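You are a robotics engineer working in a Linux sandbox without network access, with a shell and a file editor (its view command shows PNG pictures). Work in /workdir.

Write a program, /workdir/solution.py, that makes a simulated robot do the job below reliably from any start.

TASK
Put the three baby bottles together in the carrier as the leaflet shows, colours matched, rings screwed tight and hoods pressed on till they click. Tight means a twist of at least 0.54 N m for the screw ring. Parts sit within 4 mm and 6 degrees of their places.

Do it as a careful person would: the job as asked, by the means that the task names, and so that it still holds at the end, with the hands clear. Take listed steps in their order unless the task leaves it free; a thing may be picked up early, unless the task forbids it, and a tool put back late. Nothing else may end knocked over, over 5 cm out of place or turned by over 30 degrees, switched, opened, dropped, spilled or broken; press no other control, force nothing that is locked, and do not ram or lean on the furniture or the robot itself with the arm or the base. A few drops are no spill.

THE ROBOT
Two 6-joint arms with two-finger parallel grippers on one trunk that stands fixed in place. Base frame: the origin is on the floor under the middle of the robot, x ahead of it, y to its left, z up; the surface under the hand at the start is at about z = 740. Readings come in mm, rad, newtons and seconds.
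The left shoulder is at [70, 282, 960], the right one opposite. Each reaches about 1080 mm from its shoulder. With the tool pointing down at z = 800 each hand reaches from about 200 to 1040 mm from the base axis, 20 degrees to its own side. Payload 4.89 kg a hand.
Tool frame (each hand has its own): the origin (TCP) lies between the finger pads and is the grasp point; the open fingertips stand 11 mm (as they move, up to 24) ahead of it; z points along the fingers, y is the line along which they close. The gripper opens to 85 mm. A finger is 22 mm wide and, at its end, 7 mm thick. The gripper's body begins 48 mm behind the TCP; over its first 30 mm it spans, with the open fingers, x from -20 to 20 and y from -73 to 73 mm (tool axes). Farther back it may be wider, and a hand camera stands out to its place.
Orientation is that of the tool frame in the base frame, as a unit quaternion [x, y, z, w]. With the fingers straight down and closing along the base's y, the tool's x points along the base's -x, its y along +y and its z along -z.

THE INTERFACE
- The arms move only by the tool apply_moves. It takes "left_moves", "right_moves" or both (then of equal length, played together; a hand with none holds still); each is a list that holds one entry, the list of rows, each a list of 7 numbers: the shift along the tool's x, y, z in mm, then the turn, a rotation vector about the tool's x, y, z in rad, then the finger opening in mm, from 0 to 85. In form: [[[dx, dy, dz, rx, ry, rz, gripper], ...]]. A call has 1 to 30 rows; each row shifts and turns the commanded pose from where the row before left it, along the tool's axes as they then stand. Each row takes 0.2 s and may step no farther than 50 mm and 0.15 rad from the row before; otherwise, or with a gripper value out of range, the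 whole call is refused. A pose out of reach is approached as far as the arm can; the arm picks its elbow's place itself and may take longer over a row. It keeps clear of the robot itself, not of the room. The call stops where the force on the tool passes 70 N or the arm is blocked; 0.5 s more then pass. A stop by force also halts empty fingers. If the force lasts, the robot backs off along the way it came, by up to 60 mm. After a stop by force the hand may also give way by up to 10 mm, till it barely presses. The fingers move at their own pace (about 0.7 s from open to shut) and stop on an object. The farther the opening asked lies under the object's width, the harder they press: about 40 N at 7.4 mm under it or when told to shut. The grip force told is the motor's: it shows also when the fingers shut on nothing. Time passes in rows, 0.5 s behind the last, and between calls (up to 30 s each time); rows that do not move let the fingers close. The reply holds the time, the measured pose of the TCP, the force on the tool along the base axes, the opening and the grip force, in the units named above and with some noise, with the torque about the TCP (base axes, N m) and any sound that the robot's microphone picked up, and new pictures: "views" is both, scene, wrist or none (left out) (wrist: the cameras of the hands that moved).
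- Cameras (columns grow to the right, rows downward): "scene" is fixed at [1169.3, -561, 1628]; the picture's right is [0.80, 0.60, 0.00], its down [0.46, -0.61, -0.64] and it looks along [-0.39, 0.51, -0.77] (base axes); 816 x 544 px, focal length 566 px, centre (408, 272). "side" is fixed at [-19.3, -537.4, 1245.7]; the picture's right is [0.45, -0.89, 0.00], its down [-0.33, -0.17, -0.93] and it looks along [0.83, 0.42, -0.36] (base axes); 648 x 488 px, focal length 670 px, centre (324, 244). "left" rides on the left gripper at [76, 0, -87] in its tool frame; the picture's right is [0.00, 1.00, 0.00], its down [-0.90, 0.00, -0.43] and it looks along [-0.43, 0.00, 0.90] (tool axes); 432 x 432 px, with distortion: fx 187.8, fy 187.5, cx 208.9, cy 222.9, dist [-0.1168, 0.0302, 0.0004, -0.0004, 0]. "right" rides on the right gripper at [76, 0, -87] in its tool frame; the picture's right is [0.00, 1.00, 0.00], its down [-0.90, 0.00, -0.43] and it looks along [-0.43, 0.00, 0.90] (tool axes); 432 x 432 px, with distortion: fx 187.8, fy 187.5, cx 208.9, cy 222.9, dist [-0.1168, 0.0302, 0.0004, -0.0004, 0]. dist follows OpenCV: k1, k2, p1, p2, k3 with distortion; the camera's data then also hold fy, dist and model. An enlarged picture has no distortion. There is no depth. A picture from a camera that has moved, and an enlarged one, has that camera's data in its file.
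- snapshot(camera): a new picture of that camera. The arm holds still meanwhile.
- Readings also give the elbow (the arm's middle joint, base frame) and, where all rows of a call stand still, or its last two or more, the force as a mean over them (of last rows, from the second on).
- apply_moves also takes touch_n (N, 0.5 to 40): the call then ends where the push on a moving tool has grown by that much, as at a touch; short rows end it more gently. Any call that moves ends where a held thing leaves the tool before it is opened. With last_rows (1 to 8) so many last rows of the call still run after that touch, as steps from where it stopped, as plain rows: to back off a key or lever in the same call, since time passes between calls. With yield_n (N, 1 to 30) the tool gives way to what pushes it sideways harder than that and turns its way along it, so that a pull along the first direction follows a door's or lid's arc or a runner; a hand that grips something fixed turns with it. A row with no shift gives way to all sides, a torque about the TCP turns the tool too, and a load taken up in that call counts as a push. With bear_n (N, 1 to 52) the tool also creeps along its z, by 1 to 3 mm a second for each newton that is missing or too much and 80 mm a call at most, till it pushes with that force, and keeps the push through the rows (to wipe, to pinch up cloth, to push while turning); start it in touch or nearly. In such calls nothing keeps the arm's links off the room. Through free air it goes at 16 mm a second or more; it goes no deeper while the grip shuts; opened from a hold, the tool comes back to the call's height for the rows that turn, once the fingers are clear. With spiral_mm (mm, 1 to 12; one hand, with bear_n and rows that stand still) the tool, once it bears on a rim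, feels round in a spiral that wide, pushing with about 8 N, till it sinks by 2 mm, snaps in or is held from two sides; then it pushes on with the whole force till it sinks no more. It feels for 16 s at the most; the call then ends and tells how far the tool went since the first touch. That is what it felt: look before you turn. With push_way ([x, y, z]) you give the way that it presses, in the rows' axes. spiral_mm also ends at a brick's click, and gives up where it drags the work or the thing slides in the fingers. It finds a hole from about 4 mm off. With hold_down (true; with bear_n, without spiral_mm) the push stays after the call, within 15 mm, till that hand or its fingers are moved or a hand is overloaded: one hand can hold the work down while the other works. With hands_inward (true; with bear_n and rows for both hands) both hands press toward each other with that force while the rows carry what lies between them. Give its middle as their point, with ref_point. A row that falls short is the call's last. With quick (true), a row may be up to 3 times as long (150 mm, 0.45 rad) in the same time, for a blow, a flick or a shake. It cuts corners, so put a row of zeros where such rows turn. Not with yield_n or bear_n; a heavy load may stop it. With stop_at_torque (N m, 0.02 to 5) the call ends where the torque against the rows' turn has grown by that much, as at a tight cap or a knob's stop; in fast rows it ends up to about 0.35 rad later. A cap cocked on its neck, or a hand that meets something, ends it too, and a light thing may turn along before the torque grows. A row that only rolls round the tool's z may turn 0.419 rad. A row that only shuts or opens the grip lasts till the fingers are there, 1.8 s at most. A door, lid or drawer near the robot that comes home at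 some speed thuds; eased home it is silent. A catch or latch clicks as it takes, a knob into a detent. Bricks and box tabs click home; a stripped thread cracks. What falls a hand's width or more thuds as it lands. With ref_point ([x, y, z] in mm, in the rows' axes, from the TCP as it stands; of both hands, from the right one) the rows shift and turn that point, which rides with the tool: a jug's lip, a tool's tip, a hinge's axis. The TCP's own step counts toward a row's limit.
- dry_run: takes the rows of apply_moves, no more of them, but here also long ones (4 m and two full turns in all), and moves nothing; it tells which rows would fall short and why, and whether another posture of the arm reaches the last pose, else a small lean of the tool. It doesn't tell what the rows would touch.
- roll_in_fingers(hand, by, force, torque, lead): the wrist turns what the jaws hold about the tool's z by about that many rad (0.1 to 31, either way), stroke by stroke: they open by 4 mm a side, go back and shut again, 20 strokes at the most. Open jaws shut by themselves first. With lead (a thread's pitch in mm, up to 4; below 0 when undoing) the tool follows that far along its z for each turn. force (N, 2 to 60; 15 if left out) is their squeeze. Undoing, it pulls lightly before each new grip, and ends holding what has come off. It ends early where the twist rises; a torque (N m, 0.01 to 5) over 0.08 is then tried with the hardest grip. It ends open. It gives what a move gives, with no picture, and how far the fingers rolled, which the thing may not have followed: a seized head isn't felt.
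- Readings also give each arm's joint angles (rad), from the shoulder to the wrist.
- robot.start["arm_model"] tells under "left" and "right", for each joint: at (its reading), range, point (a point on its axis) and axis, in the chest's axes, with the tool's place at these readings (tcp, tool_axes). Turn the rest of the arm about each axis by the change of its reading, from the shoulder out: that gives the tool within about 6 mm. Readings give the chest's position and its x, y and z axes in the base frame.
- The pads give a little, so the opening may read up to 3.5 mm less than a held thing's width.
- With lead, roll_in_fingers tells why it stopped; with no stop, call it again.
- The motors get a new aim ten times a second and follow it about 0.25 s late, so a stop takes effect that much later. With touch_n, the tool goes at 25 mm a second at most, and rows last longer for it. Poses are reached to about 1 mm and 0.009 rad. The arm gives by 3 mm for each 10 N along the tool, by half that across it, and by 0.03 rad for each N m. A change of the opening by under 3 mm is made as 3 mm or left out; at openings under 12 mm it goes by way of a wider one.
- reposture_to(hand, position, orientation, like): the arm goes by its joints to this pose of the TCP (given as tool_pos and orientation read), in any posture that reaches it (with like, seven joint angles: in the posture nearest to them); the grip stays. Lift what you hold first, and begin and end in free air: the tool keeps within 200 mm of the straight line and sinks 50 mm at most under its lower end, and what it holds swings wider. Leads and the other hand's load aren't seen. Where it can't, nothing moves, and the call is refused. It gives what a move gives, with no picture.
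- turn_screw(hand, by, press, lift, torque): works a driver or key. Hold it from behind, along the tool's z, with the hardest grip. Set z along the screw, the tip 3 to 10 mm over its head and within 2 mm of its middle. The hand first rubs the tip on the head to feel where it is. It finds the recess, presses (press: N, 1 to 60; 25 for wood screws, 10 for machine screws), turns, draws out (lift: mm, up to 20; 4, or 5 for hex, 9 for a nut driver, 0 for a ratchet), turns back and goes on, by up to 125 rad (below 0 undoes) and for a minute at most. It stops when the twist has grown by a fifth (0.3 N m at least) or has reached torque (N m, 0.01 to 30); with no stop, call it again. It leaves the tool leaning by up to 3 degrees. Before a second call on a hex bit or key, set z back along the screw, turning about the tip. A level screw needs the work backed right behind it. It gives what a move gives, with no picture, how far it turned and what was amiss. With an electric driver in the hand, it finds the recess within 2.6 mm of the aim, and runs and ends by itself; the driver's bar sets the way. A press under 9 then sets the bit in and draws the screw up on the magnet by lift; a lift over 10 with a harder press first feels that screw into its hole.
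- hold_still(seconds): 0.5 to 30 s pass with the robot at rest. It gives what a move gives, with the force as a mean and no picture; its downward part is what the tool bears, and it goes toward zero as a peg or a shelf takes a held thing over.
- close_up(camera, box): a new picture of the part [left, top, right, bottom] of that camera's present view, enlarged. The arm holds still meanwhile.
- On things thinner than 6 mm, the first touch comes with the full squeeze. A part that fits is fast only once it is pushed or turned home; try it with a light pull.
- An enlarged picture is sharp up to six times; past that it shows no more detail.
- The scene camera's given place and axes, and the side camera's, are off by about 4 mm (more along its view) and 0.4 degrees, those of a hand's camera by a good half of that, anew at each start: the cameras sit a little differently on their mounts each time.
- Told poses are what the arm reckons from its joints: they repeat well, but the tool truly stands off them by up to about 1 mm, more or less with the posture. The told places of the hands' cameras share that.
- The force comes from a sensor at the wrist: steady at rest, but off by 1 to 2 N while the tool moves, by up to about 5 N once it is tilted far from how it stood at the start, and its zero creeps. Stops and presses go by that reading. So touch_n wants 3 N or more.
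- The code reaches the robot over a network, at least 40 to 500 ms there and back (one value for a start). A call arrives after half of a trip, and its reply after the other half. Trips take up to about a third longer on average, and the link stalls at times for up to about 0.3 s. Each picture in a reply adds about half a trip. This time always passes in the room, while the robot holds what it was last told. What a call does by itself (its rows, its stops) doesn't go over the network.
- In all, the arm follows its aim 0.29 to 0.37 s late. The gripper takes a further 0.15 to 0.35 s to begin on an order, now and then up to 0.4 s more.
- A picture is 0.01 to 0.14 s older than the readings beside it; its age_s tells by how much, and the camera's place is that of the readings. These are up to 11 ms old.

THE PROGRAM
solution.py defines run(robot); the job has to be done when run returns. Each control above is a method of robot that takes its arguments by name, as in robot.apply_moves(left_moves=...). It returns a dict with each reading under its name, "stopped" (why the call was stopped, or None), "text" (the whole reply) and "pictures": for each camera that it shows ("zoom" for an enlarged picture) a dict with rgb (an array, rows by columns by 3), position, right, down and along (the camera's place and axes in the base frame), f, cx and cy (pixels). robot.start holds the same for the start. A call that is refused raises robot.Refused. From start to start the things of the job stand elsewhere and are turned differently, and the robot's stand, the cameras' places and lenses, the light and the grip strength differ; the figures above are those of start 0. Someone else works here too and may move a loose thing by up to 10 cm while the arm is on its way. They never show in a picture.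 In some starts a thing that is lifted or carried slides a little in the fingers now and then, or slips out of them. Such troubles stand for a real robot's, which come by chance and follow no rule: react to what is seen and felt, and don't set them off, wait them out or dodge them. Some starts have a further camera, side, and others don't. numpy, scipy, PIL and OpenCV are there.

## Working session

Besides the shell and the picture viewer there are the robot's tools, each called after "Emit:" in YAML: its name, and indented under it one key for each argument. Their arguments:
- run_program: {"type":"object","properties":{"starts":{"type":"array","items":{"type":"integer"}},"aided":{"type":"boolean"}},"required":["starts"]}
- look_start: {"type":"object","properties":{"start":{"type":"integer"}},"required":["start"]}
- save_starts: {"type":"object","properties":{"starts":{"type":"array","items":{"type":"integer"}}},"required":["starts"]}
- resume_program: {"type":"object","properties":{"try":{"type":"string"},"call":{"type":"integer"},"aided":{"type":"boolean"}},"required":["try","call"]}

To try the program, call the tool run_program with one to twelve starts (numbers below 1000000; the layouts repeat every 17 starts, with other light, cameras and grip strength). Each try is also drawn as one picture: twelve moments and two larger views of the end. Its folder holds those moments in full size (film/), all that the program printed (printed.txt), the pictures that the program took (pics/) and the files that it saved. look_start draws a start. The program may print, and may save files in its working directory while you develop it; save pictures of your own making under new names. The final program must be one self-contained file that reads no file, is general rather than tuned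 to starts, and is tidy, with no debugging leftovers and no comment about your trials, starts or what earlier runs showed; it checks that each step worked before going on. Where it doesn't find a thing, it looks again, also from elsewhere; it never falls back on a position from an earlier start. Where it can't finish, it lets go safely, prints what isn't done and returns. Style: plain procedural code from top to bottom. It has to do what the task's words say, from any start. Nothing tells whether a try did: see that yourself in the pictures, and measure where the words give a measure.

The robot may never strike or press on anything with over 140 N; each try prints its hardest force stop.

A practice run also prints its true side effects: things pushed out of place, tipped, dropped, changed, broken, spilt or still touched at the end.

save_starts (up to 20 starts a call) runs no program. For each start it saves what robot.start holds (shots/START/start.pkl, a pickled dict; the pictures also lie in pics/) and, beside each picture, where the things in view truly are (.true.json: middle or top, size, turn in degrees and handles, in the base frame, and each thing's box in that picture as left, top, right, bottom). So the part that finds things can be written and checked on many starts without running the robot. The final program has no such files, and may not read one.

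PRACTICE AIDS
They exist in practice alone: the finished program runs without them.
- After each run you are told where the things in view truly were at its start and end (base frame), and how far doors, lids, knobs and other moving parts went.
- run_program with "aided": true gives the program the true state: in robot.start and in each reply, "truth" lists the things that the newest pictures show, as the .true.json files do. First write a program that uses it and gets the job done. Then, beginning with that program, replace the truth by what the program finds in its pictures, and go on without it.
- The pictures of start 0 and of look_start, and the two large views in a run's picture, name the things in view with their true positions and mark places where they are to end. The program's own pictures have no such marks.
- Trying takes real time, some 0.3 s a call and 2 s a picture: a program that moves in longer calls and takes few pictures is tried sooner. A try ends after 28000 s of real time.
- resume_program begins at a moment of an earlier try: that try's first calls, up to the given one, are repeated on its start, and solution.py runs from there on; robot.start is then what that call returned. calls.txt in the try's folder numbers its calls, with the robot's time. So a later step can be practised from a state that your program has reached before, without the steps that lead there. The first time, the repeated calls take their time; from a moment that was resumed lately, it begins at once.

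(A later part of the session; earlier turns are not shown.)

```bash
cd /workdir && cat src/c_move.py src/d_plan.py
```

```text
# ---------------------------------------------------------------- moving

def call(name, **arguments):
    """Use a control of the robot and keep the newest value of every reading."""
    try:
        reply = getattr(state["robot"], name)(**arguments)
    except state["robot"].Refused as refusal:
        raise Trouble(f"the robot refused {name}: {refusal}") from refusal
    state["reply"] = {**state["reply"], **reply}
    state["heard"] += "".join(line for line in state["reply"]["text"].splitlines() if "heard" in line)
    return state["reply"]


def reading(hand, name):
    return state["reply"][hand + "_" + name]


def tool_pose(hand):
    return np.array(reading(hand, "tool_pos"), float), Rotation.from_quat(reading(hand, "orientation")).as_matrix()


def orientation(heading, tilt=0.0):
    """Fingers down and closing across the heading, then swung forward by the tilt."""
    return Rotation.from_euler("ZY", [heading, -tilt], degrees=True).as_matrix() @ np.diag([-1.0, 1.0, -1.0])


def play(hand, poses, **options):
    """Step the hand through poses, one row each, from the first one on.  Returns whether it was stopped."""
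    rows = [[*(a.T @ (q - p)), *Rotation.from_matrix(a.T @ b).as_rotvec(), state["opening"][hand]]
            for (p, a), (q, b) in zip(poses, poses[1:])]
    for first in range(0, len(rows), 30):
        moves = {hand + "_moves": [np.array(rows[first:first + 30], float).tolist()]}
        reply = call("apply_moves", **moves, **options)
        if reply["stopped"] or "out of reach" in reply["text"]:
            return True
    return False


def leg(start, goal, pace=1.0):
    """The poses of a straight, eased way to a (position, orientation) goal."""
    shift, turn = goal[0] - start[0], Rotation.from_matrix(start[1].T @ goal[1]).as_rotvec()
    count = int(max(np.linalg.norm(shift) / 30, np.linalg.norm(turn) / 0.09) / pace) + 2
    shares = (1 - np.cos(np.linspace(0, np.pi, count + 1)[1:])) / 2
    return [(start[0] + share * shift, start[1] @ turn_matrix(share * turn)) for share in shares]


def travel(hand, *goals, pace=1.0):
    """Go through the goals, as many of them in one call as it takes.  Returns whether the hand was stopped."""
    poses = [tool_pose(hand)]
    for goal in goals:
        more = leg(poses[-1], goal, pace)
        if len(poses) > 1 and len(poses) + len(more) > 30:
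            if play(hand, poses):
                return True
            poses = poses[-1:]
        poses += more
    return play(hand, poses + poses[-1:])


def feel_down(hand, position, axes, step=5.0):
    """Line up over a pose and go down to it, or until something is touched.  Returns whether it was."""
    start = tool_pose(hand)
    heights = np.linspace(start[0][2], position[2], int(np.ceil(abs(start[0][2] - position[2]) / step)) + 1)
    down = [(np.append(position[:2], z), axes) for z in heights]
    return play(hand, [start] + leg(start, down[0], pace=0.2) + down[1:], touch_n=5.0)


def bear_down(hand, force):
    """Options for a call in which the hand pushes straight down with a force."""
    return dict(bear_n=force, push_way=(tool_pose(hand)[1].T @ -UP).tolist())


def rise(hand, distance, opening=None):
    """Go straight up; if an opening is given, first open the fingers that far, and off what they grip."""
    start = tool_pose(hand)
    if opening:
        gripping = reading(hand, "grasp_force") > 1.0
        state["opening"][hand] = min(max(opening, gripping * reading(hand, "finger_gap") + 8), 85)
    play(hand, [start] * (3 if opening else 1) + leg(start, (start[0] + UP * distance, start[1])))


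def twisted(start, centre, angle, step):
    """The poses of a clockwise turn about the upright line through centre that follows the thread."""
    poses = []
    for turned in np.linspace(0, angle, int(np.ceil(abs(angle) / step)) + 1):
        turn = turn_matrix(-UP * turned)
        poses.append((centre + turn @ (start[0] - centre) - UP * THREAD_PITCH * turned / (2 * np.pi), turn @ start[1]))
    return poses


def set_fingers(hand, opening):
    """Open or shut the fingers and return their gap.  A soft part that gives way can end a call early."""
    state["opening"][hand] = opening
    for _ in range(3):
        if not play(hand, [tool_pose(hand)] * 3):
            break
    return reading(hand, "finger_gap")


# ---------------------------------------------------------------- reach and clearance

def arm_base(hand):
    return np.array(state["robot"].start["arm_model"][hand]["point"][0]) + state["reply"]["chest position"]


def outward(hand, position):
    """The heading from the arm's base to a place."""
    out = position[:3] - arm_base(hand)
    return np.degrees(np.arctan2(out[1], out[0]))


def posture(hand, position, axes):
    """With the tool at this pose: how much reach is left, how far the wrist is rolled, and where its joints are."""
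    base, wrist = arm_base(hand), position - 242 * axes[:, 2]
    aside = np.degrees(np.arcsin(min(1.0, 134 / np.linalg.norm((wrist - base)[:2]))))
    normal = unit(outward(hand, wrist) + (aside if hand == "left" else -aside) + 90)
    link = np.cross(axes[:, 2], normal)
    knee = wrist - 100 * link / np.linalg.norm(link)
    forearm_end = knee - normal * ((knee - base) @ normal)
    spare = min(817 - np.linalg.norm(forearm_end - base), WRIST_MAX_Y - wrist[1])
    return spare, np.degrees(np.arctan2(-link @ axes[:, 1], -link @ axes[:, 0])), np.array([wrist, knee, forearm_end])


def hand_points(gap):
    """Points all through the hand, in the tool frame."""
    points = []
    for box in hand_boxes(gap):
        spans = [np.linspace(a, b, int((b - a) / (14 if b - a < 75 else 26)) + 2)
                 for a, b in zip(box.min(axis=0), box.max(axis=0))]
        points.append(np.stack(np.meshgrid(*spans), -1).reshape(-1, 3))
    return np.vstack(points)


def arm_points(hand, points, position, axes):
    """The hand's points and the undersides of the wrist's joints, with the tool at this pose."""
    underside = np.array([45 * unit(angle) - 45 * UP for angle in range(0, 360, 45)] + [-60 * UP])
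    joints = posture(hand, position, axes)[2]
    return np.vstack([points @ axes.T + position, (joints[:, None] + underside).reshape(-1, 3)])


def side_distance(points, kind, pose):
    """Level distance of points from a part's foot, or from the rim of an oblong thing, inside which it is negative."""
    if kind in OBLONGS:
        excess = abs(in_frame_of(points, pose)) - OBLONGS[kind]
        return np.linalg.norm(np.maximum(excess, 0), axis=-1) + np.minimum(excess.max(axis=-1), 0)
    return np.linalg.norm(points[..., :2] - pose[:2], axis=-1)


def hull_of(kind, pose):
    """Points on a cylinder round a part."""
    radius, length = BULK[kind][0][0], BULK[kind][-1][1]
    rings = [radius * unit(angle) + UP * z for angle in range(0, 360, 45) for z in (0, length / 2, length)]
    return placed(np.array(rings), pose)


def columns(kind, pose):
    """Upright cylinders (place, radius, top) that cover a thing."""
    if lean_of(pose) < 8:
        return [(pose, radius, pose[2] + top) for radius, top in BULK[kind]]
    lean, found = np.radians(lean_of(pose)), []
    for height in np.linspace(10, BULK[kind][-1][1] - 10, 4):
        radius, place = next(r for r, top in BULK[kind] if top > height - 8), placed(UP * height, pose)
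        found.append((place, radius + 2, place[2] + radius * np.sin(lean) + 10 * abs(np.cos(lean))))
    return found


def obstacles(apart_from=None):
    return [(thing["kind"], *column) for thing in state["things"]
            if thing["pose"] is not None and thing is not apart_from
            for column in columns(thing["kind"], thing["pose"])]


def gaps_to(found, points):
    """For each obstacle: how far the points are beside it, and how far above it."""
    beside = [side_distance(points, kind, place) - radius for kind, place, radius, _ in found]
    above = [points[..., 2] - top for _, _, _, top in found]
    return np.reshape(beside, (-1, *points.shape[:-1])), np.reshape(above, (-1, *points.shape[:-1]))


def clearances(found, points):
    """How far the points stay from each obstacle, and from the table."""
    return np.append(np.maximum(*gaps_to(found, points)).min(axis=1), points[:, 2].min() - TABLE_Z)


def grip_pose(grip, pose, heading, tilt):
    """The tool's pose when it holds a part that has this pose; heading and tilt count in the part's frame."""
    axes, angle = axes_of(pose) @ orientation(heading, tilt), np.radians(tilt)
    point = placed(UP * (grip["above"] + grip["beyond"] * np.cos(angle) + 11 * abs(np.sin(angle))), pose)
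    fingertips = point[2] - abs(axes[2]) @ [11, grip["open"] / 2 + 8, grip["beyond"]]
    return point - grip["depth"] * axes[:, 2] + UP * np.clip(TABLE_Z + 3.5 - fingertips, 0, 6), axes


def best_heading(hand, grip, pose, tilt, thing, headings=None):
    """(cost, heading) of the roomiest way to hold a thing when it has this pose."""
    if headings is None:
        headings = np.arange(-180, 180, 6) if has_fallen(pose) else outward(hand, pose) + np.arange(-90, 91, 6)
    points, found, options = hand_points(grip["open"]), obstacles(thing), [(2 * NO_WAY, 0.0)]
    for heading in headings:
        position, axes = grip_pose(grip, pose, heading, tilt)
        slant = np.degrees(np.arccos(np.clip(-axes[2, 2], -1, 1)))
        if slant > 66 or abs(axes[2, 1]) > 0.45:
            continue
        spare, roll, _ = posture(hand, np.append(position[:2], max(position[2], CARRY_Z)), axes)
        clear = clearances(found, arm_points(hand, points, position, axes))
        cost = 0.3 * np.sum(np.maximum(0, 14 - clear) ** 2) + 0.03 * max(0, 40 - spare) ** 2
        cost += 0.1 * abs(roll) + 0.3 * slant + 60 * abs(axes[2, 1])
        cost += 60 * sum(np.trace(axes.T @ failed) > 2.8 for failed in thing["failed"])
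        options.append((min(cost, NO_WAY / 4) + NO_WAY * (spare < 6 or abs(roll) > 160 or clear.min() < 1.5), heading))
    return min(options)


def plan_grip(hand, thing, goal):
    """(cost, heading, tilt, name of the grip) for taking a thing so that it can be set down in the goal's pose."""
    kind, options = thing["kind"], []
    if has_fallen(goal):
        holds = [(kind, tilt) for tilt in ([135] if lean_of(thing["pose"]) > 140 else [90, 120])]
        holds += [(name, tilt) for name in ("tube", "tube's end") for tilt in GRIPS[name]["tilts"] if kind == "vent"]
        holds += [(name, -tilt) for name, tilt in holds]
    else:
        holds = [(kind, tilt) for tilt in (range(30, 56, 5) if has_fallen(thing["pose"]) else GRIPS[kind]["tilts"])]
    for name, tilt in holds:
        cost, heading = best_heading(hand, GRIPS[name], thing["pose"], tilt, thing)
        if cost < NO_WAY:
            cost += best_heading(hand, GRIPS[name], goal, tilt, thing)[0] + 30 * (name != kind)
        options.append((cost, heading, tilt, name))
    return min(options)


def held_pose(hand):
    """The pose of what the hand holds."""
    (position, axes), (foot, axis) = tool_pose(hand), state["held"][hand]["in_hand"]
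    return np.append(position + axes @ foot, turn_onto(UP, axes @ axis))


def note_in_hand(hand, thing, pose):
    position, axes = tool_pose(hand)
    thing["in_hand"] = axes.T @ (pose[:3] - position), axes.T @ axes_of(pose)[:, 2]
    thing["pose"], state["held"][hand] = None, thing


def safe_height(hand, position, axes):
    """How high the tool must be for the hand and its load to pass over everything on the way to a pose."""
    origin, first = tool_pose(hand)
    points, thing = hand_points(state["opening"][hand]), state["held"][hand]
    if thing:
        points = np.vstack([points, (hull_of(thing["kind"], held_pose(hand)) - origin) @ first])
    turn, found, height = Rotation.from_matrix(first.T @ axes).as_rotvec(), obstacles(), 0.0
    for share in np.linspace(0, 1, int(np.linalg.norm(position - origin) / 20 + np.linalg.norm(turn) * 6) + 2):
        spot = np.append(origin[:2] + share * (position - origin)[:2], TABLE_Z)
        cloud = arm_points(hand, points, spot, first @ turn_matrix(share * turn))
        beside, above = gaps_to(found, cloud)
        height = max(height, TABLE_Z + 11 - np.min(above[beside < 18], initial=cloud[:, 2].min() - TABLE_Z - 9))
    return height


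def pass_over(hand, position, axes):
    """Go up as far as is needed, across, and down to a pose."""
    origin, first = tool_pose(hand)
    height = safe_height(hand, position, axes)
    goals = [(np.append(origin[:2], height), first)] if height > origin[2] + 2 else []
    goals += [(np.append(position[:2], height), axes)] if height > position[2] + 2 else []
    stopped = travel(hand, *goals, (position, axes), pace=0.8 if state["held"][hand] else 1.0)
    if stopped and state["held"][hand] and reading(hand, "grasp_force") < 1.0:
        lose_load(hand)
    if stopped:
        raise Trouble(f"the {hand} hand was stopped on its way")
    if np.linalg.norm(tool_pose(hand)[0] - position) > 6 or np.trace(tool_pose(hand)[1].T @ axes) < 2.99:
        raise Trouble(f"the {hand} hand fell short of its goal")


def move_over(hand, position, axes):
    """Go to a pose by a way that leads over everything, stays in reach and does not roll the wrist past its stop."""
    origin, first = tool_pose(hand)
    way = [(origin, first)] + leg((origin, first), (position, axes))
    spares, rolls, _ = zip(*[posture(hand, *pose) for pose in way])
    if min(spares) < min(5, spares[0], spares[-1]) or abs(np.unwrap(rolls, period=360)).max() > 166:
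        halfway = np.append((origin + position)[:2] / 2, max(origin[2], position[2], CARRY_Z))
        pass_over(hand, halfway, orientation(outward(hand, halfway) + (rolls[0] + rolls[-1]) / 2))
    pass_over(hand, position, axes)


def park(hand):
    if np.linalg.norm(tool_pose(hand)[0] - PARKED[hand]) > 10:
        move_over(hand, PARKED[hand], orientation(0))


# ---------------------------------------------------------------- finding things

def things(kind, colour=None):
    return [thing for thing in state["things"] if thing["kind"] == kind and colour in (None, thing["colour"])]


def name_of(thing):
    return f"{thing['colour']} {thing['kind']}"


def loose_parts():
    """The parts that are neither built in nor held."""
    return [thing for thing in state["things"] if thing["kind"] in HANDLER and not thing["seat"]
            and all(thing is not load for load in state["held"].values())]


def lose(thing, near):
    """Note that a part has to be looked for, and that it may be any way up."""
    thing["pose"], thing["lost_at"] = None, near[:3].copy()


def lose_load(hand):
    thing = state["held"][hand]
    lose(thing, held_pose(hand))
    state["held"][hand] = None
    rise(hand, 10, thing["grip"]["open"])
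    raise Trouble(f"the {name_of(thing)} slipped out of the fingers")


def wide_view(hand):
    picture = call("snapshot", camera=hand)["pictures"][hand]
    state["wide"][hand] = make_view(hand, picture, tool_pose(hand), reading(hand, "finger_gap"))
    return state["wide"][hand]


def close_view(hand, kind, pose):
    """An enlarged picture of the place where a part has this pose."""
    wide, tool = state["wide"][hand], tool_pose(hand)
    carried = tool[1] @ wide["tool"][1].T
    now = dict(wide, position=tool[0] + carried @ (wide["position"] - wide["tool"][0]), axes=carried @ wide["axes"])
    radius = 58.0 if shape_of(kind, pose) == "whole vent" else 42.0
    pixels = project(now, middle_of(kind, pose) + radius * np.vstack([now["axes"].T, -now["axes"].T]))
    size = np.array(wide["hidden"].shape[::-1])
    centre, half = np.clip(pixels.mean(axis=0), 0, size), max(np.ptp(pixels, axis=0).max() / 2, 16)
    box = np.clip([centre - half, centre + half], 0, size).astype(int).ravel().tolist()
    picture = call("close_up", camera=hand, box=box)["pictures"]["zoom"]
    return make_view(hand, picture, tool, reading(hand, "finger_gap"))


def without(view, parts):
    """The view with the patches that these (kind, pose) parts cover left out of account."""
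    hidden = view["hidden"].copy()
    for kind, pose in parts:
        if pose is not None and (middle_of(kind, pose) - view["position"]) @ view["axes"][:, 2] > 50:
            hidden |= cv2.dilate(outline(view, kind, pose)[2], np.ones((7, 7), np.uint8))
    return dict(view, hidden=hidden)


def look_alikes(thing):
    """(kind, pose) of the other parts that have this one's colour."""
    return [(other["kind"], other["pose"]) for other in state["things"]
            if other is not thing and other["colour"] == thing["colour"] and other["kind"] in HANDLER]


def view_of(hand, thing, pose):
    """A close view of a thing, without other things that are in the hand or have its colour."""
    load = state["held"][hand]
    in_hand = [(load["kind"], held_pose(hand))] if load and load is not thing else []
    return without(close_view(hand, thing["kind"], pose), in_hand + look_alikes(thing))


def look_at(hand, thing, pose, doubt):
    """Fit a thing near a pose in a new close view.  Returns its pose and the support for it."""
    return fit_pose(view_of(hand, thing, pose), thing, pose, doubt)


def grip_view(hand, thing, pose):
    """A close view of the part between the fingers, in which a soft part's outline is squeezed as the part is."""
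    view, across, kind = view_of(hand, thing, pose), tool_pose(hand)[1][:, 1], thing["kind"]
    squeeze = np.clip(1 - reading(hand, "finger_gap") / SOFT_WIDTH[kind], 0, 0.36) if kind in SOFT_WIDTH else 0.0
    return dict(view, axes=(np.eye(3) - squeeze * np.outer(across, across)) @ view["axes"])


def looks_hollow(view, kind, pose):
    """Whether the middle of the part's top is dark, as a ring's is and a hood's is not.  None if it is hidden."""
    value = view["hsv"][..., 2]
    top = project(view, placed(np.array([6 * unit(a) + UP * PROFILES[kind][-1][0] for a in range(0, 360, 40)]), pose))
    if sample(view["hidden"], top, outside=1.0).mean() > 0.3:
        return None
    return np.median(sample(value, top)) < 0.58 * np.percentile(value[outline(view, kind, pose)[2] > 0], 80)


def is_gone(view, thing):
    """Whether bare table shows where a part is thought to be."""
    sight = middle_of(thing["kind"], thing["pose"]) - view["position"]
    if sight @ view["axes"][:, 2] < 0.7 * np.linalg.norm(sight) or np.linalg.norm(sight) > 400:
        return False
    inside = outline(view, thing["kind"], thing["pose"])[2]
    if thing["kind"] == "bottle":
        fill_hull(inside, project(view, placed(MESHES["bottle"], thing["pose"])))
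    return np.sum(colour_mask(view, "table")[inside > view["hidden"]]) > 0.6 * np.sum(inside) > 10


def note_standing(hand, view, group, recheck):
    """Note where like parts stand ready in a wide picture.  Returns the close views that it took of them."""
    kind, sightings = group[0]["kind"], []
    view, floor = without(view, [other for other in look_alikes(group[0]) if other[0] != kind]), TABLE_Z + READY[kind]

    def unlikeness(thing, pose):
        if thing["pose"] is None:
            return 30.0
        return min(np.linalg.norm(thing["pose"][:2] - pose[:2]), 31.0 if thing["colour"] in COLOURS else np.inf)

    for pixel in patches(view, group[0]["colour"], middle_of(kind, upright(0, 0, floor))[2], 100):
        pose, support = fit_patch(view, group[0], pixel, floor)
        thing = min(group, key=lambda t: unlikeness(t, pose))
        if support < 0.45 or not (0 if recheck else 8) <= unlikeness(thing, pose) <= 31:
            continue
        close = close_view(hand, kind, pose)
        fitted, support = fit_pose(close, thing, pose, (15, 15, 2 * recheck, 0, 0, 0))
        if support > 0.75 and (kind not in ("ring", "hood") or looks_hollow(close, kind, fitted) == (kind == "ring")):
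            thing["pose"] = upright(*fitted[:2], floor)
            sightings.append((thing, close, find_edges(close, thing, fitted, 1.5), fitted))
    return sightings


def ways_to_rest(view, kind, pixel):
    """The (floor, lean, heading) in which a lost part could make the patch at this pixel."""
    carrier, top = things("carrier")[0]["pose"], BULK["carrier"][0][1]

    def off_carrier(floor, lean):
        spot = point_at_height(view, pixel, middle_of(kind, resting(kind, UP * (TABLE_Z + floor), lean))[2])
        return np.inf if carrier is None else side_distance(spot, "carrier", carrier)

    on_table = [(READY[kind], 0)] + [(0, lean) for lean in LEANS[kind]]
    on_carrier = [(top, lean) for lean in [0] + LEANS[kind]]
    on_carrier += [(SEATED[kind] + 3, 0), (SEATED[kind], 18), (SEATED[kind], 36)]
    ways = [way for way in on_table if off_carrier(*way) > 0] + [way for way in on_carrier if off_carrier(*way) < 15]
    return [(TABLE_Z + floor, lean, heading) for floor, lean in ways
            for heading in range(0, 360, 360 if lean % 180 == 0 else 30 if lean > 45 else 60)]


def note_lost(hand, view, thing):
    """Look for a lost part, any way up, among the patches of its colour that no other part accounts for."""
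    kind, view, found = thing["kind"], without(view, look_alikes(thing)), []

    def merit(fit):
        return fit[1] - body_missing(view, kind, fit[0]) - 0.04 * (doubt_for(kind, fit[0], 1)[2] > 0)

    for pixel in patches(view, thing["colour"], TABLE_Z + 30, 250):
        fits = [fit_patch(view, thing, pixel, *way) for way in ways_to_rest(view, kind, pixel)]
        fits = sorted(fits, key=merit, reverse=True)[:7]
        if fits and fits[0][1] > 0.45:
            close = view_of(hand, thing, fits[0][0])
            found += [fit_pose(close, thing, pose, doubt_for(kind, pose, 8)) for pose, _ in fits]
    if found and max(map(merit, found)) > 0.66:
        thing["pose"], thing["lost_at"] = max(found, key=merit)[0], None


def take_stock(hand, recheck=False):
    """Bring the places of the loose parts and of the bare table up to date, from a wide picture.

    Returns the close views that it took of standing parts; with recheck, also of known ones.
    """
    view, groups, odd = wide_view(hand), {}, [thing for thing in state["things"] if thing["seat"]]
    state["bare"] |= ground_map(view, colour_mask(view, "table"), TABLE_Z) > 0.5
    for thing in loose_parts():
        if thing["pose"] is not None and not recheck and is_gone(view, thing):
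            lose(thing, thing["pose"])
        if thing["pose"] is not None and doubt_for(thing["kind"], thing["pose"], 1)[2]:
            odd.append(thing)
        elif thing["lost_at"] is None:
            groups.setdefault(name_of(thing), []).append(thing)
    plain = without(view, [(thing["kind"], thing["pose"]) for thing in odd])
    sightings = [seen for group in groups.values() for seen in note_standing(hand, plain, group, recheck)]
    for thing in loose_parts():
        if thing["lost_at"] is not None:
            note_lost(hand, view, thing)
    return sightings


def go_to_look(hand, x, y, heading, tilt, height=LOOK_Z):
    """Bring the camera to a vantage, with empty fingers opened out of its way."""
    if not state["held"][hand]:
        state["opening"][hand] = 85
    move_over(hand, np.array([x, y, height]), orientation(heading, tilt))


def calibrate(hand):
    """Work out how the camera sits on the hand, from the same parts seen at three headings."""
    sightings = []
    for vantage in VANTAGES[hand][:3]:
        go_to_look(hand, *vantage, LOOK_Z - 20)
        sightings += take_stock(hand, recheck=True)
    sightings = [(thing, view, edges) for thing, view, edges, pose in sightings if edges and thing["kind"] != "vent"
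                 and thing["pose"] is not None and np.linalg.norm(pose[:2] - thing["pose"][:2]) < 15]
    seen = list({id(thing): thing for thing, _, _ in sightings}.values())
    if len(sightings) < len(seen) + 3:
        raise Trouble(f"the {hand} camera sees too little to be calibrated")
    doubt = np.repeat([2.5, 0.004], 3)

    def poses(numbers):
        return {id(t): t["pose"] + upright(*shift, 0) for t, shift in zip(seen, numbers[6:].reshape(-1, 2))}

    def residuals(numbers):
        now = poses(numbers)
        misfit = [edge_misfit(remounted(view, numbers[:6] * doubt), edges, now[id(thing)])
                  for thing, view, edges in sightings]
        return np.append(softened(np.concatenate(misfit), 0.6), numbers[:6])

    best = least_squares(residuals, np.zeros(6 + 2 * len(seen)), method="lm").x
    state["mount"][hand], fitted = best[:6] * doubt, poses(best)
    for thing in seen:
        thing["pose"] = fitted[id(thing)]


def look_around(hand, wanted):
    """Look from one vantage after another, the most promising first, while wanted() lists things."""
    vantages = list(VANTAGES[hand])
    while vantages and wanted():
        near = next((t["lost_at"] for t in wanted() if t["lost_at"] is not None), tool_pose(hand)[0])
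        vantage = min(vantages, key=lambda v: np.hypot(v[0] - near[0], v[1] - near[1]))
        vantages.remove(vantage)
        go_to_look(hand, *vantage)
        take_stock(hand)


def account_for(needed=()):
    """Look for the parts that have gone astray, first with the camera on their side and then with the other.

    A part that was not found before is looked for again only if it is among the needed ones.
    """
    def wanted():
        return [thing for thing in loose_parts() if thing["pose"] is None
                and (not thing["given_up"] or any(thing is part for part in needed))]

    for hand in sorted(PARKED, key=lambda hand: all(HANDLER[thing["kind"]] != hand for thing in wanted())):
        if wanted():
            park(OTHER[hand])
            look_around(hand, wanted)
    for thing in wanted():
        thing["given_up"] = True


def note_carrier(pose):
    """Give the carrier a new pose, and with it everything that stands in it."""
    carrier = things("carrier")[0]
    for thing in state["things"]:
        if thing["seat"]:
            thing["pose"][:2] = placed(np.append(in_frame_of(thing["pose"], carrier["pose"]), 0), pose)[:2]
    carrier["pose"] = pose


def read_tags(view, pose):
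    """Note which well has which colour, if all three tags on the carrier's front can be read."""
    wells = {}
    for along in (-WELL_PITCH, 0.0, WELL_PITCH):
        patch = np.array([(along + dx, -CARRIER_HALF[1], 17 + dz) for dx in (-10, 0, 10) for dz in (-3, 0, 3)])
        for colour in COLOURS:
            if sample(colour_mask(view, colour), project(view, placed(patch, pose))).mean() > 0.5:
                wells[colour] = along
    if len(set(wells.values())) == 3:
        state["wells"] = wells


def find_carrier(hand):
    """Find the carrier and its tags, looking from its front."""
    side = 1 if hand == "left" else -1
    for x, y, heading in ((680, -70, 0), (650, 0, -20), (740, -140, -10), (780, -70, -30), (620, -70, 0)):
        go_to_look(hand, x, y, heading * side, 15)
        support, pose = detect_carrier(wide_view(hand))
        if support > 0.6:
            note_carrier(pose)
            if not state["wells"]:
                read_tags(state["wide"][hand], pose)
        if not state["held"][hand]:
            take_stock(hand)
        if support > 0.6 and state["wells"]:
            return
    raise Trouble("the carrier or its colour tags cannot be seen")


def refit_carrier(hand):
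    """Measure the carrier from where the hand is; if it is not where it stood, look for it."""
    carrier = things("carrier")[0]
    pose, support = fit_pose(wide_view(hand), carrier, carrier["pose"], (15, 15, 0, 0, 0, 0.1), (12, 6, 3, 2))
    if support < 0.5:
        find_carrier(hand)
        raise Trouble("the carrier was not where it had stood")
    note_carrier(pose)


def refit_bottle(hand, colour):
    """Measure a bottle that stands in the carrier; if it is not where it stood, look for the carrier."""
    bottle = things("bottle", colour)[0]
    pose, support = look_at(hand, bottle, bottle["pose"], (15, 15, 0, 0, 0, 0))
    if support < 0.55:
        find_carrier(hand)
        raise Trouble(f"the {colour} bottle was not where it had stood")
    shift = pose[:2] - bottle["pose"][:2]
    for thing in state["things"]:
        if thing["seat"] == colour:
            thing["pose"][:2] += shift
```

```bash
cd /workdir && cat src/e_job.py
```

```text
# ---------------------------------------------------------------- taking and setting down

def close_on(hand, thing, grip, heading, tilt, hover=55.0):
    """Come down round a thing, checking its place on the way, and shut the fingers on it."""
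    kind, name, planned = thing["kind"], name_of(thing), thing["pose"].copy()
    position, axes = grip_pose(grip, planned, heading, tilt)
    state["opening"][hand] = grip["open"]
    try:
        move_over(hand, position + UP * hover, axes)
    except Trouble:
        thing["failed"].append(axes)
        raise
    if not thing["seat"]:
        take_stock(hand)
    if thing["pose"] is None or np.linalg.norm(thing["pose"][:3] - planned[:3]) > 12:
        raise Trouble(f"the {name} has moved")
    seen, support = look_at(hand, thing, thing["pose"], doubt_for(kind, thing["pose"], 15))
    if support < 0.55:
        if not thing["seat"]:
            lose(thing, planned)
        raise Trouble(f"the {name} is not where it was")
    thing["pose"] = seen
    position, axes = grip_pose(grip, seen, heading, tilt)
    if clearances(obstacles(thing), hand_points(grip["open"]) @ axes.T + position).min() < 0.5:
        raise Trouble(f"things have moved round the {name}")
    touched = feel_down(hand, position, axes)
    pose, support = look_at(hand, thing, seen, doubt_for(kind, seen, 1 if thing["seat"] and tilt else 8))
    shifted = np.linalg.norm(middle_of(kind, pose) - middle_of(kind, seen))
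    if (touched and tool_pose(hand)[0][2] > position[2] + 2) or support < 0.5 or shifted > 4 \
            or not grip["width"][0] < set_fingers(hand, grip["shut"]) < grip["width"][1]:
        thing["failed"].append(axes)
        rise(hand, hover, grip["open"])
        if not thing["seat"]:
            lose(thing, seen)
        raise Trouble(f"the fingers did not get hold of the {name}")


def pick_up(hand, thing, goal):
    """Take a loose part with a grip in which it can be set down in the goal's pose."""
    kind, (cost, heading, tilt, name) = thing["kind"], plan_grip(hand, thing, goal)
    if cost >= NO_WAY:
        raise Trouble(f"there is no room to take the {name_of(thing)}")
    park(OTHER[hand])
    close_on(hand, thing, GRIPS[name], heading, tilt)
    before = thing["pose"]
    pose, support = fit_pose(grip_view(hand, thing, before), thing, before, doubt_for(kind, before, 5))
    thing.update(grip=GRIPS[name], tilt=tilt, failed=[], bound_for=None)
    note_in_hand(hand, thing, pose if support > 0.55 else before)


def ways_to_slide(hand, pose):
    """The changes of its pose that a part between the pads is likely to suffer, the likeliest first."""
    position, axes = tool_pose(hand)
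    across, lever = axes[:, 1], pose[:3] - position - 10 * axes[:, 2]
    along = np.cross(across, UP)
    shifts = [np.append(shift, np.zeros(3)) for shift in (0.5 * across, 6 * UP, 1.5 * along)]
    return shifts + [np.append(np.cross(turn, lever), turn * [1, 1, 0]) for turn in (0.12 * across, 0.015 * along)]


def check_load(hand):
    """Feel that the hand still holds its part, and see how, for it may have slid.

    Returns whether its pose in the fingers is known well.  Of the slid parts only a vent shows its lean clearly.
    """
    thing, expected = state["held"][hand], held_pose(hand)
    if reading(hand, "grasp_force") < 1.0:
        lose_load(hand)
    view, ways = grip_view(hand, thing, expected), ways_to_slide(hand, expected)
    still = fit_pose(view, thing, expected, ways[:1], (3, 1.5))
    slid = [fit_pose(view, thing, expected, ways[:count]) for count in (2, len(ways))]
    pose, support = next((fit for fit in [still] + slid if fit[1] > 0.7), still)
    if thing["kind"] == "vent":
        pose, support = slid[-1]
    if support > 0.4:
        note_in_hand(hand, thing, pose)
    return support > 0.4 and (pose is still[0] or thing["kind"] == "vent")


def setting_pose(hand, goal, heading, above):
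    """The tool's pose at which the part in the hand is this far above the goal's pose."""
    thing = state["held"][hand]
    axes = axes_of(goal) @ orientation(heading, thing["tilt"])
    axes = turn_matrix(turn_onto(axes @ thing["in_hand"][1], axes_of(goal)[:, 2])) @ axes
    return goal[:3] + UP * above - axes @ thing["in_hand"][0], axes


def let_go(hand, clear):
    """Open the fingers and draw the hand up.  Returns the pose at which the part was left."""
    thing, pose = state["held"][hand], held_pose(hand)
    thing["pose"], state["held"][hand] = pose, None
    rise(hand, clear, thing["grip"]["open"])
    return pose


def spot_costs(hands, needed, keep_clear=()):
    """How far each cell falls short of a place to put a part: in reach, with room, away from the carrier's front."""
    room = cv2.distanceTransform(state["bare"].astype(np.uint8), cv2.DIST_L2, 5) * CELL
    points = np.dstack([GRID, np.full(room.shape, TABLE_Z)])
    room = np.minimum(room, gaps_to(obstacles(), points)[0].min(axis=0) - 15)
    for pose in (things("carrier")[0]["pose"], *keep_clear):
        for forward in (0, 80, 150):
            front = np.append(placed(np.array([0.0, -forward, 0.0]), pose), pose[3:])
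            room = np.minimum(room, side_distance(points, "carrier", front) - 10)
    cost = np.maximum(0, needed - room) + np.maximum(0, GRID[..., 1] - 350)
    for hand in hands:
        cost += np.maximum(0, np.linalg.norm(GRID - arm_base(hand)[:2], axis=-1) - 840)
    return cost


def free_spot(hands, near, needed, keep_clear=()):
    """The nearest good place to put a part."""
    cost = np.linalg.norm(GRID - near[:2], axis=-1) + 20 * spot_costs(hands, needed, keep_clear)
    return np.append(GRID.reshape(-1, 2)[cost.argmin()], TABLE_Z)


def lying_poses(kind, spot):
    return [resting(kind, spot, LEANS[kind][0], heading) for heading in range(0, 360, 45)]


def put_down(hand, goal):
    """Set the part in the hand down on the table in this pose, and see how it has come to rest."""
    thing = state["held"][hand]
    kind, heading = thing["kind"], best_heading(hand, thing["grip"], goal, thing["tilt"], thing)[1]
    move_over(hand, *setting_pose(hand, goal, heading, 30))
    check_load(hand)
    feel_down(hand, *setting_pose(hand, goal, heading, -4), step=2.5)
    let_go(hand, 55)
    thing["pose"], support = look_at(hand, thing, goal, doubt_for(kind, goal, 10))
    if support < 0.55:
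        lose(thing, goal)


def put_away(hand):
    """Set down on a free place whatever the hand holds."""
    thing = state["held"][hand]
    if thing:
        kind, spot = thing["kind"], free_spot([hand], tool_pose(hand)[0], 60)
        goals = lying_poses(kind, spot) if kind == "vent" or abs(thing["tilt"]) > 60 else [resting(kind, spot)]
        put_down(hand, min(goals, key=lambda goal: best_heading(hand, thing["grip"], goal, thing["tilt"], thing)))


def plan_shift(thing, keep_clear=()):
    """(cost, hand, goal) for bringing a part to a free place: upright, or else so laid that it can be stood up."""
    kind, fallen, options = thing["kind"], has_fallen(thing["pose"]), []
    handler = HANDLER[kind]
    for hand in (handler, OTHER[handler]):
        spot = free_spot({hand, handler}, middle_of(kind, thing["pose"]), 60 if fallen else 48, keep_clear)
        standing = resting(kind, spot + UP * READY[kind])
        cost = NO_WAY if kind == "vent" else plan_grip(hand, thing, standing)[0]
        options.append((cost, hand, standing))
        for goal in lying_poses(kind, spot) if fallen and cost >= NO_WAY else []:
            follow_up = plan_grip(handler, dict(thing, pose=goal, failed=[]), standing)[0]
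            if follow_up < NO_WAY:
                options.append((plan_grip(hand, thing, goal)[0] + follow_up, hand, goal))
        if min(option[0] for option in options) < NO_WAY:
            break
    return min(options, key=lambda option: option[0])


def set_aside(thing, keep_clear=()):
    """Bring a loose part to a free place.  Returns whether there was a way to."""
    cost, hand, goal = plan_shift(thing, keep_clear)
    if cost < NO_WAY:
        pick_up(hand, thing, goal)
        put_down(hand, goal)
    return cost < NO_WAY


def strokes(hand, thing, ahead):
    """(cost, first pose, last pose) of the ways to push a fallen part ahead without touching anything else."""
    kind, pose, grip = thing["kind"], thing["pose"], GRIPS["sweep"]
    others, own = obstacles(thing), [(kind, *column) for column in columns(kind, pose)]
    aim, points = placed(UP * BALANCE[kind], pose), hand_points(grip["open"])
    gaps = [np.maximum(*gaps_to(others, hull_of(kind, pose) + step * ahead)) for step in range(0, 71, 10)]
    if np.any(gaps < np.minimum(gaps[0], 3) - 2):
        return
    for heading, tilt in product(outward(hand, aim) + np.arange(-90, 91, 22.5), grip["tilts"]):
        position, axes = grip_pose(grip, upright(*aim), heading, tilt)
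        cloud = arm_points(hand, points, position, axes)
        back = next((step for step in range(20, 111, 5) if clearances(own, cloud - step * ahead)[:-1].min() > 4), 0)
        first, last = position - back * ahead, position + 35 * ahead
        clear = min(clearances(others, cloud + step * ahead).min() for step in np.linspace(-back, 35, 8))
        spare = min(posture(hand, np.append(end[:2], CARRY_Z), axes)[0] for end in (first, last))
        if back and clear > 1.5 and spare > 6:
            yield max(0, 8 - clear) * 3 + 0.2 * tilt + 0.1 * back, (first, axes), (last, axes)


def plan_sweep(thing):
    """(hand, first pose, last pose) of the stroke that leaves a fallen part in the best place, or None."""
    handler, options = HANDLER[thing["kind"]], []
    middle, costs = middle_of(thing["kind"], thing["pose"]), spot_costs([handler], 60)
    spot = free_spot([handler], middle, 60)
    for hand in (handler, OTHER[handler]):
        for ahead in map(unit, range(0, 360, 15)):
            end = middle + 65 * ahead
            place_cost = sample(costs, (end[None, :2] - GRID[0, 0])[:, ::-1] / CELL, NO_WAY)[0]
            place_cost += 0.5 * np.linalg.norm((spot - end)[:2]) + NO_WAY * (end[0] < TABLE_FRONT + 50)
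            options += [(place_cost + cost, hand, *poses) for cost, *poses in strokes(hand, thing, ahead)]
        if any(option[0] < NO_WAY for option in options):
            return min(options, key=lambda option: option[0])[1:]
    return None


def sweep_out(thing):
    """Push a fallen part toward the open table with the shut fingers.  Returns whether there was a way to."""
    plan = plan_sweep(thing) if has_fallen(thing["pose"]) else None
    if plan:
        hand, first, last = plan
        park(OTHER[hand])
        move_over(hand, first[0] + UP * 70, first[1])
        set_fingers(hand, GRIPS["sweep"]["open"])
        lose(thing, middle_of(thing["kind"], thing["pose"]) + (last[0] - first[0]) / 2)
        if not feel_down(hand, *first):
            play(hand, [tool_pose(hand)] + leg(first, last, pace=0.2), touch_n=5.0)
        rise(hand, 70)
    return plan is not None


def make_room(place, apart_from=None):
    """Set aside the nearest loose part to a place that can be set aside."""
    def distance(thing):
        return np.inf if thing["pose"] is None else np.linalg.norm((middle_of(thing["kind"], thing["pose"]) - place)[:2])

    for thing in sorted(loose_parts(), key=distance):
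        if thing is not apart_from and distance(thing) < 170 and set_aside(thing):
            return
    raise Trouble("no room can be made for the hand")


def persist(step, *arguments, attempts=9):
    """Do a step, trying again as long as it runs into trouble and attempts are left."""
    for left in reversed(range(attempts)):
        try:
            return step(*arguments)
        except Trouble as trouble:
            if not left:
                raise
            print(f"Trying again: {trouble}.")


# ---------------------------------------------------------------- the carrier

def well_place(pose, along):
    return placed(np.array([along, 0.0, SEATED["bottle"]]), pose)


def out_of_reach(pose):
    """By how much the farthest well lies beyond where both hands can work at it."""
    return max(np.linalg.norm((well_place(pose, along) - arm_base(hand))[:2]) - limit
               for hand, limit in WELL_REACH.items() for along in (-WELL_PITCH, WELL_PITCH))


def plan_carrier():
    """The best pose within reach to slide the carrier to, and the loose parts that are in its way."""
    start = things("carrier")[0]["pose"]
    parts = [thing for thing in loose_parts() if thing["pose"] is not None and thing["kind"] != "vent"]
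    spots = np.array([middle_of(thing["kind"], thing["pose"]) for thing in parts])
    radii = np.array([BULK[thing["kind"]][0][0] for thing in parts])
    floor = state["bare"] | (side_distance(GRID, "carrier", start) < 25)
    for spot in spots:
        floor |= side_distance(GRID, "part", spot) < 50
    room = cv2.distanceTransform(floor.astype(np.uint8), cv2.DIST_L2, 5) * CELL
    options = []
    for dx, dy, turn in product(range(-180, 41, 10), range(-100, 101, 10), range(-24, 25, 4)):
        goal = start + upright(dx, dy, 0, turn)
        if out_of_reach(goal) > 0 or abs(np.degrees(goal[5]) + 90) > 22:
            continue
        way = np.linspace(start, goal, 6)[1:]
        rim = np.array([placed(MESHES["carrier"][1], pose)[:, :2] for pose in way])
        if sample(room, ((rim - GRID[0, 0]) / CELL)[..., ::-1]).min() < 10:
            continue
        gaps = np.array([side_distance(spots, "carrier", pose) - radii for pose in way])
        blocking = (gaps.min(axis=0) < 7) | (gaps[-1] < 18)
        cost = 0.3 * np.hypot(dx, dy) + 0.4 * abs(turn) + 0.3 * abs(np.degrees(goal[5]) + 90)
        cost += np.sum(np.where(blocking, 60, np.maximum(0, 40 - gaps[-1])))
        options.append((cost, goal, [thing for thing, hit in zip(parts, blocking) if hit]))
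    if not options:
        raise Trouble("there is no room for the carrier within reach")
    return min(options, key=lambda option: option[0])[1:]


def wall_grip(pose, height):
    """The tool's pose across the front wall of the carrier's middle well."""
    return placed(np.array([0.0, -34.5, height]), pose), orientation(np.degrees(pose[5]) + 180)


def draw_carrier_near():
    """Slide the empty carrier to where both hands reach all of its wells."""
    carrier = things("carrier")[0]
    for hand in PARKED:
        put_away(hand)
    account_for()
    park("left")
    find_carrier("right")
    if out_of_reach(carrier["pose"]) < 6:
        return
    goal, in_the_way = plan_carrier()
    for thing in in_the_way:
        if thing["pose"] is None or not set_aside(thing, np.linspace(carrier["pose"], goal, 3)):
            raise Trouble(f"the {name_of(thing)} cannot be taken out of the carrier's way")
    park("left")
    state["opening"]["right"] = 32
    move_over("right", *wall_grip(carrier["pose"], 110))
    take_stock("right")
    refit_carrier("right")
    goal, in_the_way = plan_carrier()
    if in_the_way:
        raise Trouble("something is in the carrier's way")
    touched = feel_down("right", *wall_grip(carrier["pose"], 38))
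    support = fit_pose(wide_view("right"), carrier, carrier["pose"], (3, 3, 0, 0, 0, 0.02), (6, 3, 2))[1]
    if not touched and support > 0.45 and 11 < set_fingers("right", 3) < 20:
        if not travel("right", wall_grip(carrier["pose"], 41), wall_grip(goal, 41), pace=0.35):
            feel_down("right", *wall_grip(goal, 37.5), step=1.5)
            note_carrier(goal)
    rise("right", 70, 32)
    find_carrier("right")
    if out_of_reach(carrier["pose"]) > 8:
        raise Trouble("the carrier is not yet within reach")


# ---------------------------------------------------------------- the bottles

def built_in(kind, colour):
    return [thing for thing in things(kind) if thing["seat"] == colour]


def seat_of(kind, colour):
    """Where the foot of this part of the bottle belongs: centred on the parts that guide it, which have some play."""
    if kind == "bottle":
        return upright(*well_place(things("carrier")[0]["pose"], state["wells"][colour]))
    centres = [thing["pose"][:2] for guide in GUIDES[kind] for thing in built_in(guide, colour)]
    return upright(*np.mean(centres, axis=0), TABLE_Z + SEATED[kind])


def note_dropped_in():
    """A vent that has dropped into an empty bottle is where it belongs."""
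    for vent, bottle in product(things("vent"), things("bottle")):
        if vent["pose"] is not None and bottle["seat"] and not built_in("vent", bottle["seat"]):
            if np.linalg.norm(vent["pose"][:3] - seat_of("vent", bottle["seat"])[:3]) < 8:
                vent["seat"] = bottle["seat"]


def fetch(kind, colour):
    """Take this bottle's part, or the handiest of like ones, once it is found, upright and has room round it."""
    hand, seat = HANDLER[kind], seat_of(kind, colour)
    for _ in range(6):
        group = things(kind, colour) or [thing for thing in things(kind) if not thing["seat"]]
        account_for(group)
        note_dropped_in()
        if built_in(kind, colour):
            return
        options = [(plan_grip(hand, t, seat)[0], t) for t in group if t["pose"] is not None and not t["seat"]]
        if not options:
            raise Trouble(f"the {name_of(group[0])} cannot be found")
        options.sort(key=lambda option: option[0])
        cost, thing = options[0]
        if cost < NO_WAY and (kind == "vent" or not has_fallen(thing["pose"])):
            return pick_up(hand, thing, seat)
        if min(best_heading(hand, GRIPS[kind], seat, tilt, thing)[0] for tilt in GRIPS[kind]["tilts"]) >= NO_WAY:
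            make_room(seat[:3])
        elif not any(remedy(part) for remedy in (set_aside, sweep_out) for _, part in options):
            make_room(middle_of(kind, thing["pose"]), thing)
    raise Trouble(f"the {name_of(thing)} cannot be got hold of")


def lower_onto(hand, seat, heading):
    """Feel the part in the hand down onto its seat.  Where it catches on a rim, lift it and try a little to a side.

    Returns whether it went down.
    """
    slack = SLACK[state["held"][hand]["kind"]]
    for ahead, aside in NUDGES:
        aim = seat + upright(*(ahead * unit(heading) + aside * unit(heading + 90)))
        if not feel_down(hand, *setting_pose(hand, aim, heading, slack + 3)):
            feel_down(hand, *setting_pose(hand, aim, heading, -1.5), step=1.5)
        if reading(hand, "grasp_force") < 1.0:
            lose_load(hand)
        if held_pose(hand)[2] < seat[2] + slack:
            return True
        rise(hand, 5)
    return False


def fit_part(kind, colour):
    """Bring a part to its seat on the bottle of this colour, push it home and check that it sits there."""
    hand = HANDLER[kind]
    thing = state["held"][hand]
    put_away(OTHER[hand])
    if not (thing and thing["kind"] == kind and thing["bound_for"] == colour):
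        put_away(hand)
        fetch(kind, colour)
        thing = state["held"][hand]
        if not thing:
            return
    thing["bound_for"], seat = colour, seat_of(kind, colour)
    heading = best_heading(hand, thing["grip"], seat, thing["tilt"], thing)[1]
    beside, above = gaps_to(obstacles(), seat[:3])
    hover = 12 - above[beside < 1].min()
    move_over(hand, *setting_pose(hand, seat, heading, hover))
    if not check_load(hand):
        put_away(hand)
        raise Trouble(f"the {name_of(thing)} sat askew in the fingers")
    if kind == "bottle":
        refit_carrier(hand)
    else:
        refit_bottle(hand, colour)
    seat = seat_of(kind, colour)
    if not lower_onto(hand, seat, heading):
        thing["bound_for"] = None
        raise Trouble(f"the {name_of(thing)} did not go down onto its seat")
    if kind == "ring":
        play(hand, twisted(tool_pose(hand), seat[:3], np.radians(70), 0.12), **bear_down(hand, 8))
    if kind == "hood":
        state["heard"] = ""
        play(hand, [tool_pose(hand)] * 9, **bear_down(hand, 30))
        thing["clicked"] = "snap" in state["heard"]
    left_at = let_go(hand, max(hover, 55))
    expected = upright(*seat[:2], max(left_at[2], seat[2]) if kind == "ring" else seat[2])
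    pose, support = look_at(hand, thing, expected, (5, 5, 0, 0, 0, 0))
    if not thing["clicked"] and (support < 0.5 or np.linalg.norm(pose[:2] - seat[:2]) > 4):
        lose(thing, left_at)
        raise Trouble(f"the {name_of(thing)} does not sit in its place")
    thing["pose"], thing["seat"] = pose, colour


def screw_tight(ring, heading):
    """Turn the ring stroke by stroke about a heading of the right hand.  Returns the twist that it bore."""
    grip, stroke = GRIPS["ring"], np.radians(90)
    zero, snug, torque = reading("right", "ft_torque")[2], False, 0.0
    close_on("right", ring, grip, heading + 48, 0)
    for _ in range(9):
        centre, first, turned = ring["pose"][:3], tool_pose("right")[1], 0.0
        while turned < stroke - 0.05 and torque < TIGHT:
            if snug:
                poses = twisted(tool_pose("right"), centre, min(0.07, (TIGHT + 0.15 - torque) / 4), 0.04)
                play("right", poses + poses[-1:] * 2)
                torque = reading("right", "ft_torque")[2] - zero
            else:
                snug = play("right", twisted(tool_pose("right"), centre, stroke, 0.1), stop_at_torque=0.25)
            now = np.linalg.norm(Rotation.from_matrix(first.T @ tool_pose("right")[1]).as_rotvec())
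            turned = max(now, turned + 0.02) if snug else stroke
        ring["pose"][2] = max(centre[2] - THREAD_PITCH * turned / (2 * np.pi), TABLE_Z + SEATED["ring"])
        if torque >= TIGHT:
            break
        state["opening"]["right"] = 58
        start = tool_pose("right")
        play("right", [start] * 2 + leg(start, grip_pose(grip, ring["pose"], heading + 48, 0)))
        set_fingers("right", grip["shut"] - 3)
    rise("right", 70, grip["open"])
    return torque


def tighten(colour):
    """Hold the bottle with the left hand and screw its ring tight with the right one."""
    bottle, ring, grip = things("bottle", colour)[0], things("ring", colour)[0], GRIPS["body"]
    for hand in PARKED:
        put_away(hand)
    account_for()
    across = np.degrees(things("carrier")[0]["pose"][5]) + 90
    cost, heading = best_heading("left", grip, bottle["pose"], 58, bottle, across + np.arange(-18, 19, 6))
    if cost >= NO_WAY:
        make_room(bottle["pose"][:3] - 90 * unit(across))
        raise Trouble(f"there was no room to hold the {colour} bottle")
    park("right")
    position, axes = grip_pose(grip, bottle["pose"], heading, 58)
    state["opening"]["left"] = grip["open"]
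    move_over("left", position + UP * 115, axes)
    refit_bottle("left", colour)
    close_on("left", bottle, grip, heading, 58, hover=115.0)
    try:
        ring["pose"][:2] = bottle["pose"][:2]
        position, axes = grip_pose(GRIPS["ring"], ring["pose"], heading + 48, 0)
        move_over("right", position + UP * 100 + unit(heading - 90) * 100, axes)
        torque = screw_tight(ring, heading)
    finally:
        set_fingers("left", grip["open"])
        park("right")
        rise("left", 115)
    if torque < TIGHT:
        raise Trouble(f"the {colour} ring does not come tight")


def put_hood_on(colour):
    """Fit the hood; if it has not clicked in the hand, press on it from above with the shut fingers."""
    hood = things("hood", colour)[0]
    if not hood["seat"]:
        fit_part("hood", colour)
    if hood["clicked"]:
        return
    top = hood["pose"][:3] + UP * (BULK["hood"][0][1] + 24)
    axes = orientation(best_heading("right", GRIPS["hood"], hood["pose"], 0, hood)[1])
    move_over("right", top + UP * 40, axes)
    refit_bottle("right", colour)
    set_fingers("right", 0)
    state["heard"] = ""
    if feel_down("right", np.append(hood["pose"][:2], top[2] - 4), axes, step=3):
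        play("right", [tool_pose("right")] * 11, **bear_down("right", 50))
    rise("right", 50)
    hood["clicked"] = "snap" in state["heard"]
    if not hood["clicked"]:
        raise Trouble(f"the {colour} hood does not click")


# ---------------------------------------------------------------- the job

def survey(hand):
    """Calibrate a hand's camera and find the parts on its side."""
    def unseen():
        return [thing for thing in loose_parts() if thing["pose"] is None and HANDLER[thing["kind"]] == hand]

    calibrate(hand)
    look_around(hand, unseen)
    for thing in unseen():
        lose(thing, PARKED[hand])
    park(hand)


def note_rack():
    """The rack stands under the row of vents."""
    row = np.array([vent["pose"][:2] for vent in things("vent") if vent["pose"] is not None])
    if len(row) > 1:
        dx, dy = row[-1] - row[0]
        things("rack")[0]["pose"] = upright(*row.mean(axis=0), TABLE_Z, np.degrees(np.arctan2(dy, dx)))


def clear_away(hand):
    put_away(hand)
    if reading(hand, "grasp_force") > 1.0:
        rise(hand, 115, 70)
    park(hand)


def do_job():
    """Do each step for all three bottles, in the leaflet's order.  Returns what is left undone."""
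    try:
        for hand in PARKED:
            persist(survey, hand, attempts=2)
        note_rack()
        persist(draw_carrier_near)
    except Trouble as trouble:
        return [f"none of the bottles is put together, because {trouble}"]
    from_right = sorted(COLOURS, key=state["wells"].get, reverse=True)
    steps = [("standing it in the carrier", partial(fit_part, "bottle"), from_right),
             ("putting in its vent", partial(fit_part, "vent"), from_right),
             ("putting on its teat", partial(fit_part, "teat"), from_right),
             ("putting on its ring", partial(fit_part, "ring"), from_right[::-1]),
             ("tightening its ring", tighten, from_right),
             ("pressing on its hood", put_hood_on, from_right[::-1])]
    undone = {}
    for name, step, colours in steps:
        for colour in [colour for colour in colours if colour not in undone]:
            try:
                persist(step, colour)
            except Trouble as trouble:
                undone[colour] = f"the {colour} bottle from {name} on, because {trouble}"
    return list(undone.values())


def run(robot):
    parts = [(kind, colour) for kind in ("bottle", "ring", "hood") for colour in COLOURS]
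    parts += [("teat", "latex"), ("vent", "green")] * 3 + [("carrier", "white"), ("rack", "white")]
    state.update(robot=robot, reply=dict(robot.start), heard="", gains={}, wide={}, wells={},
                 mount={hand: np.zeros(6) for hand in PARKED}, opening=dict.fromkeys(PARKED, 85.0),
                 held=dict.fromkeys(PARKED), bare=np.zeros(GRID.shape[:2], bool),
                 things=[dict(kind=kind, colour=colour, pose=None, lost_at=None, given_up=False, failed=[],
                              bound_for=None, seat=None, clicked=False) for kind, colour in parts])
    undone = do_job()
    for hand in PARKED:
        try:
            persist(clear_away, hand, attempts=3)
        except Trouble as trouble:
            undone.append(f"drawing back the {hand} hand, because {trouble}")
    print("\n".join(f"Not done: {what}." for what in undone) or "All three bottles are put together.")
```

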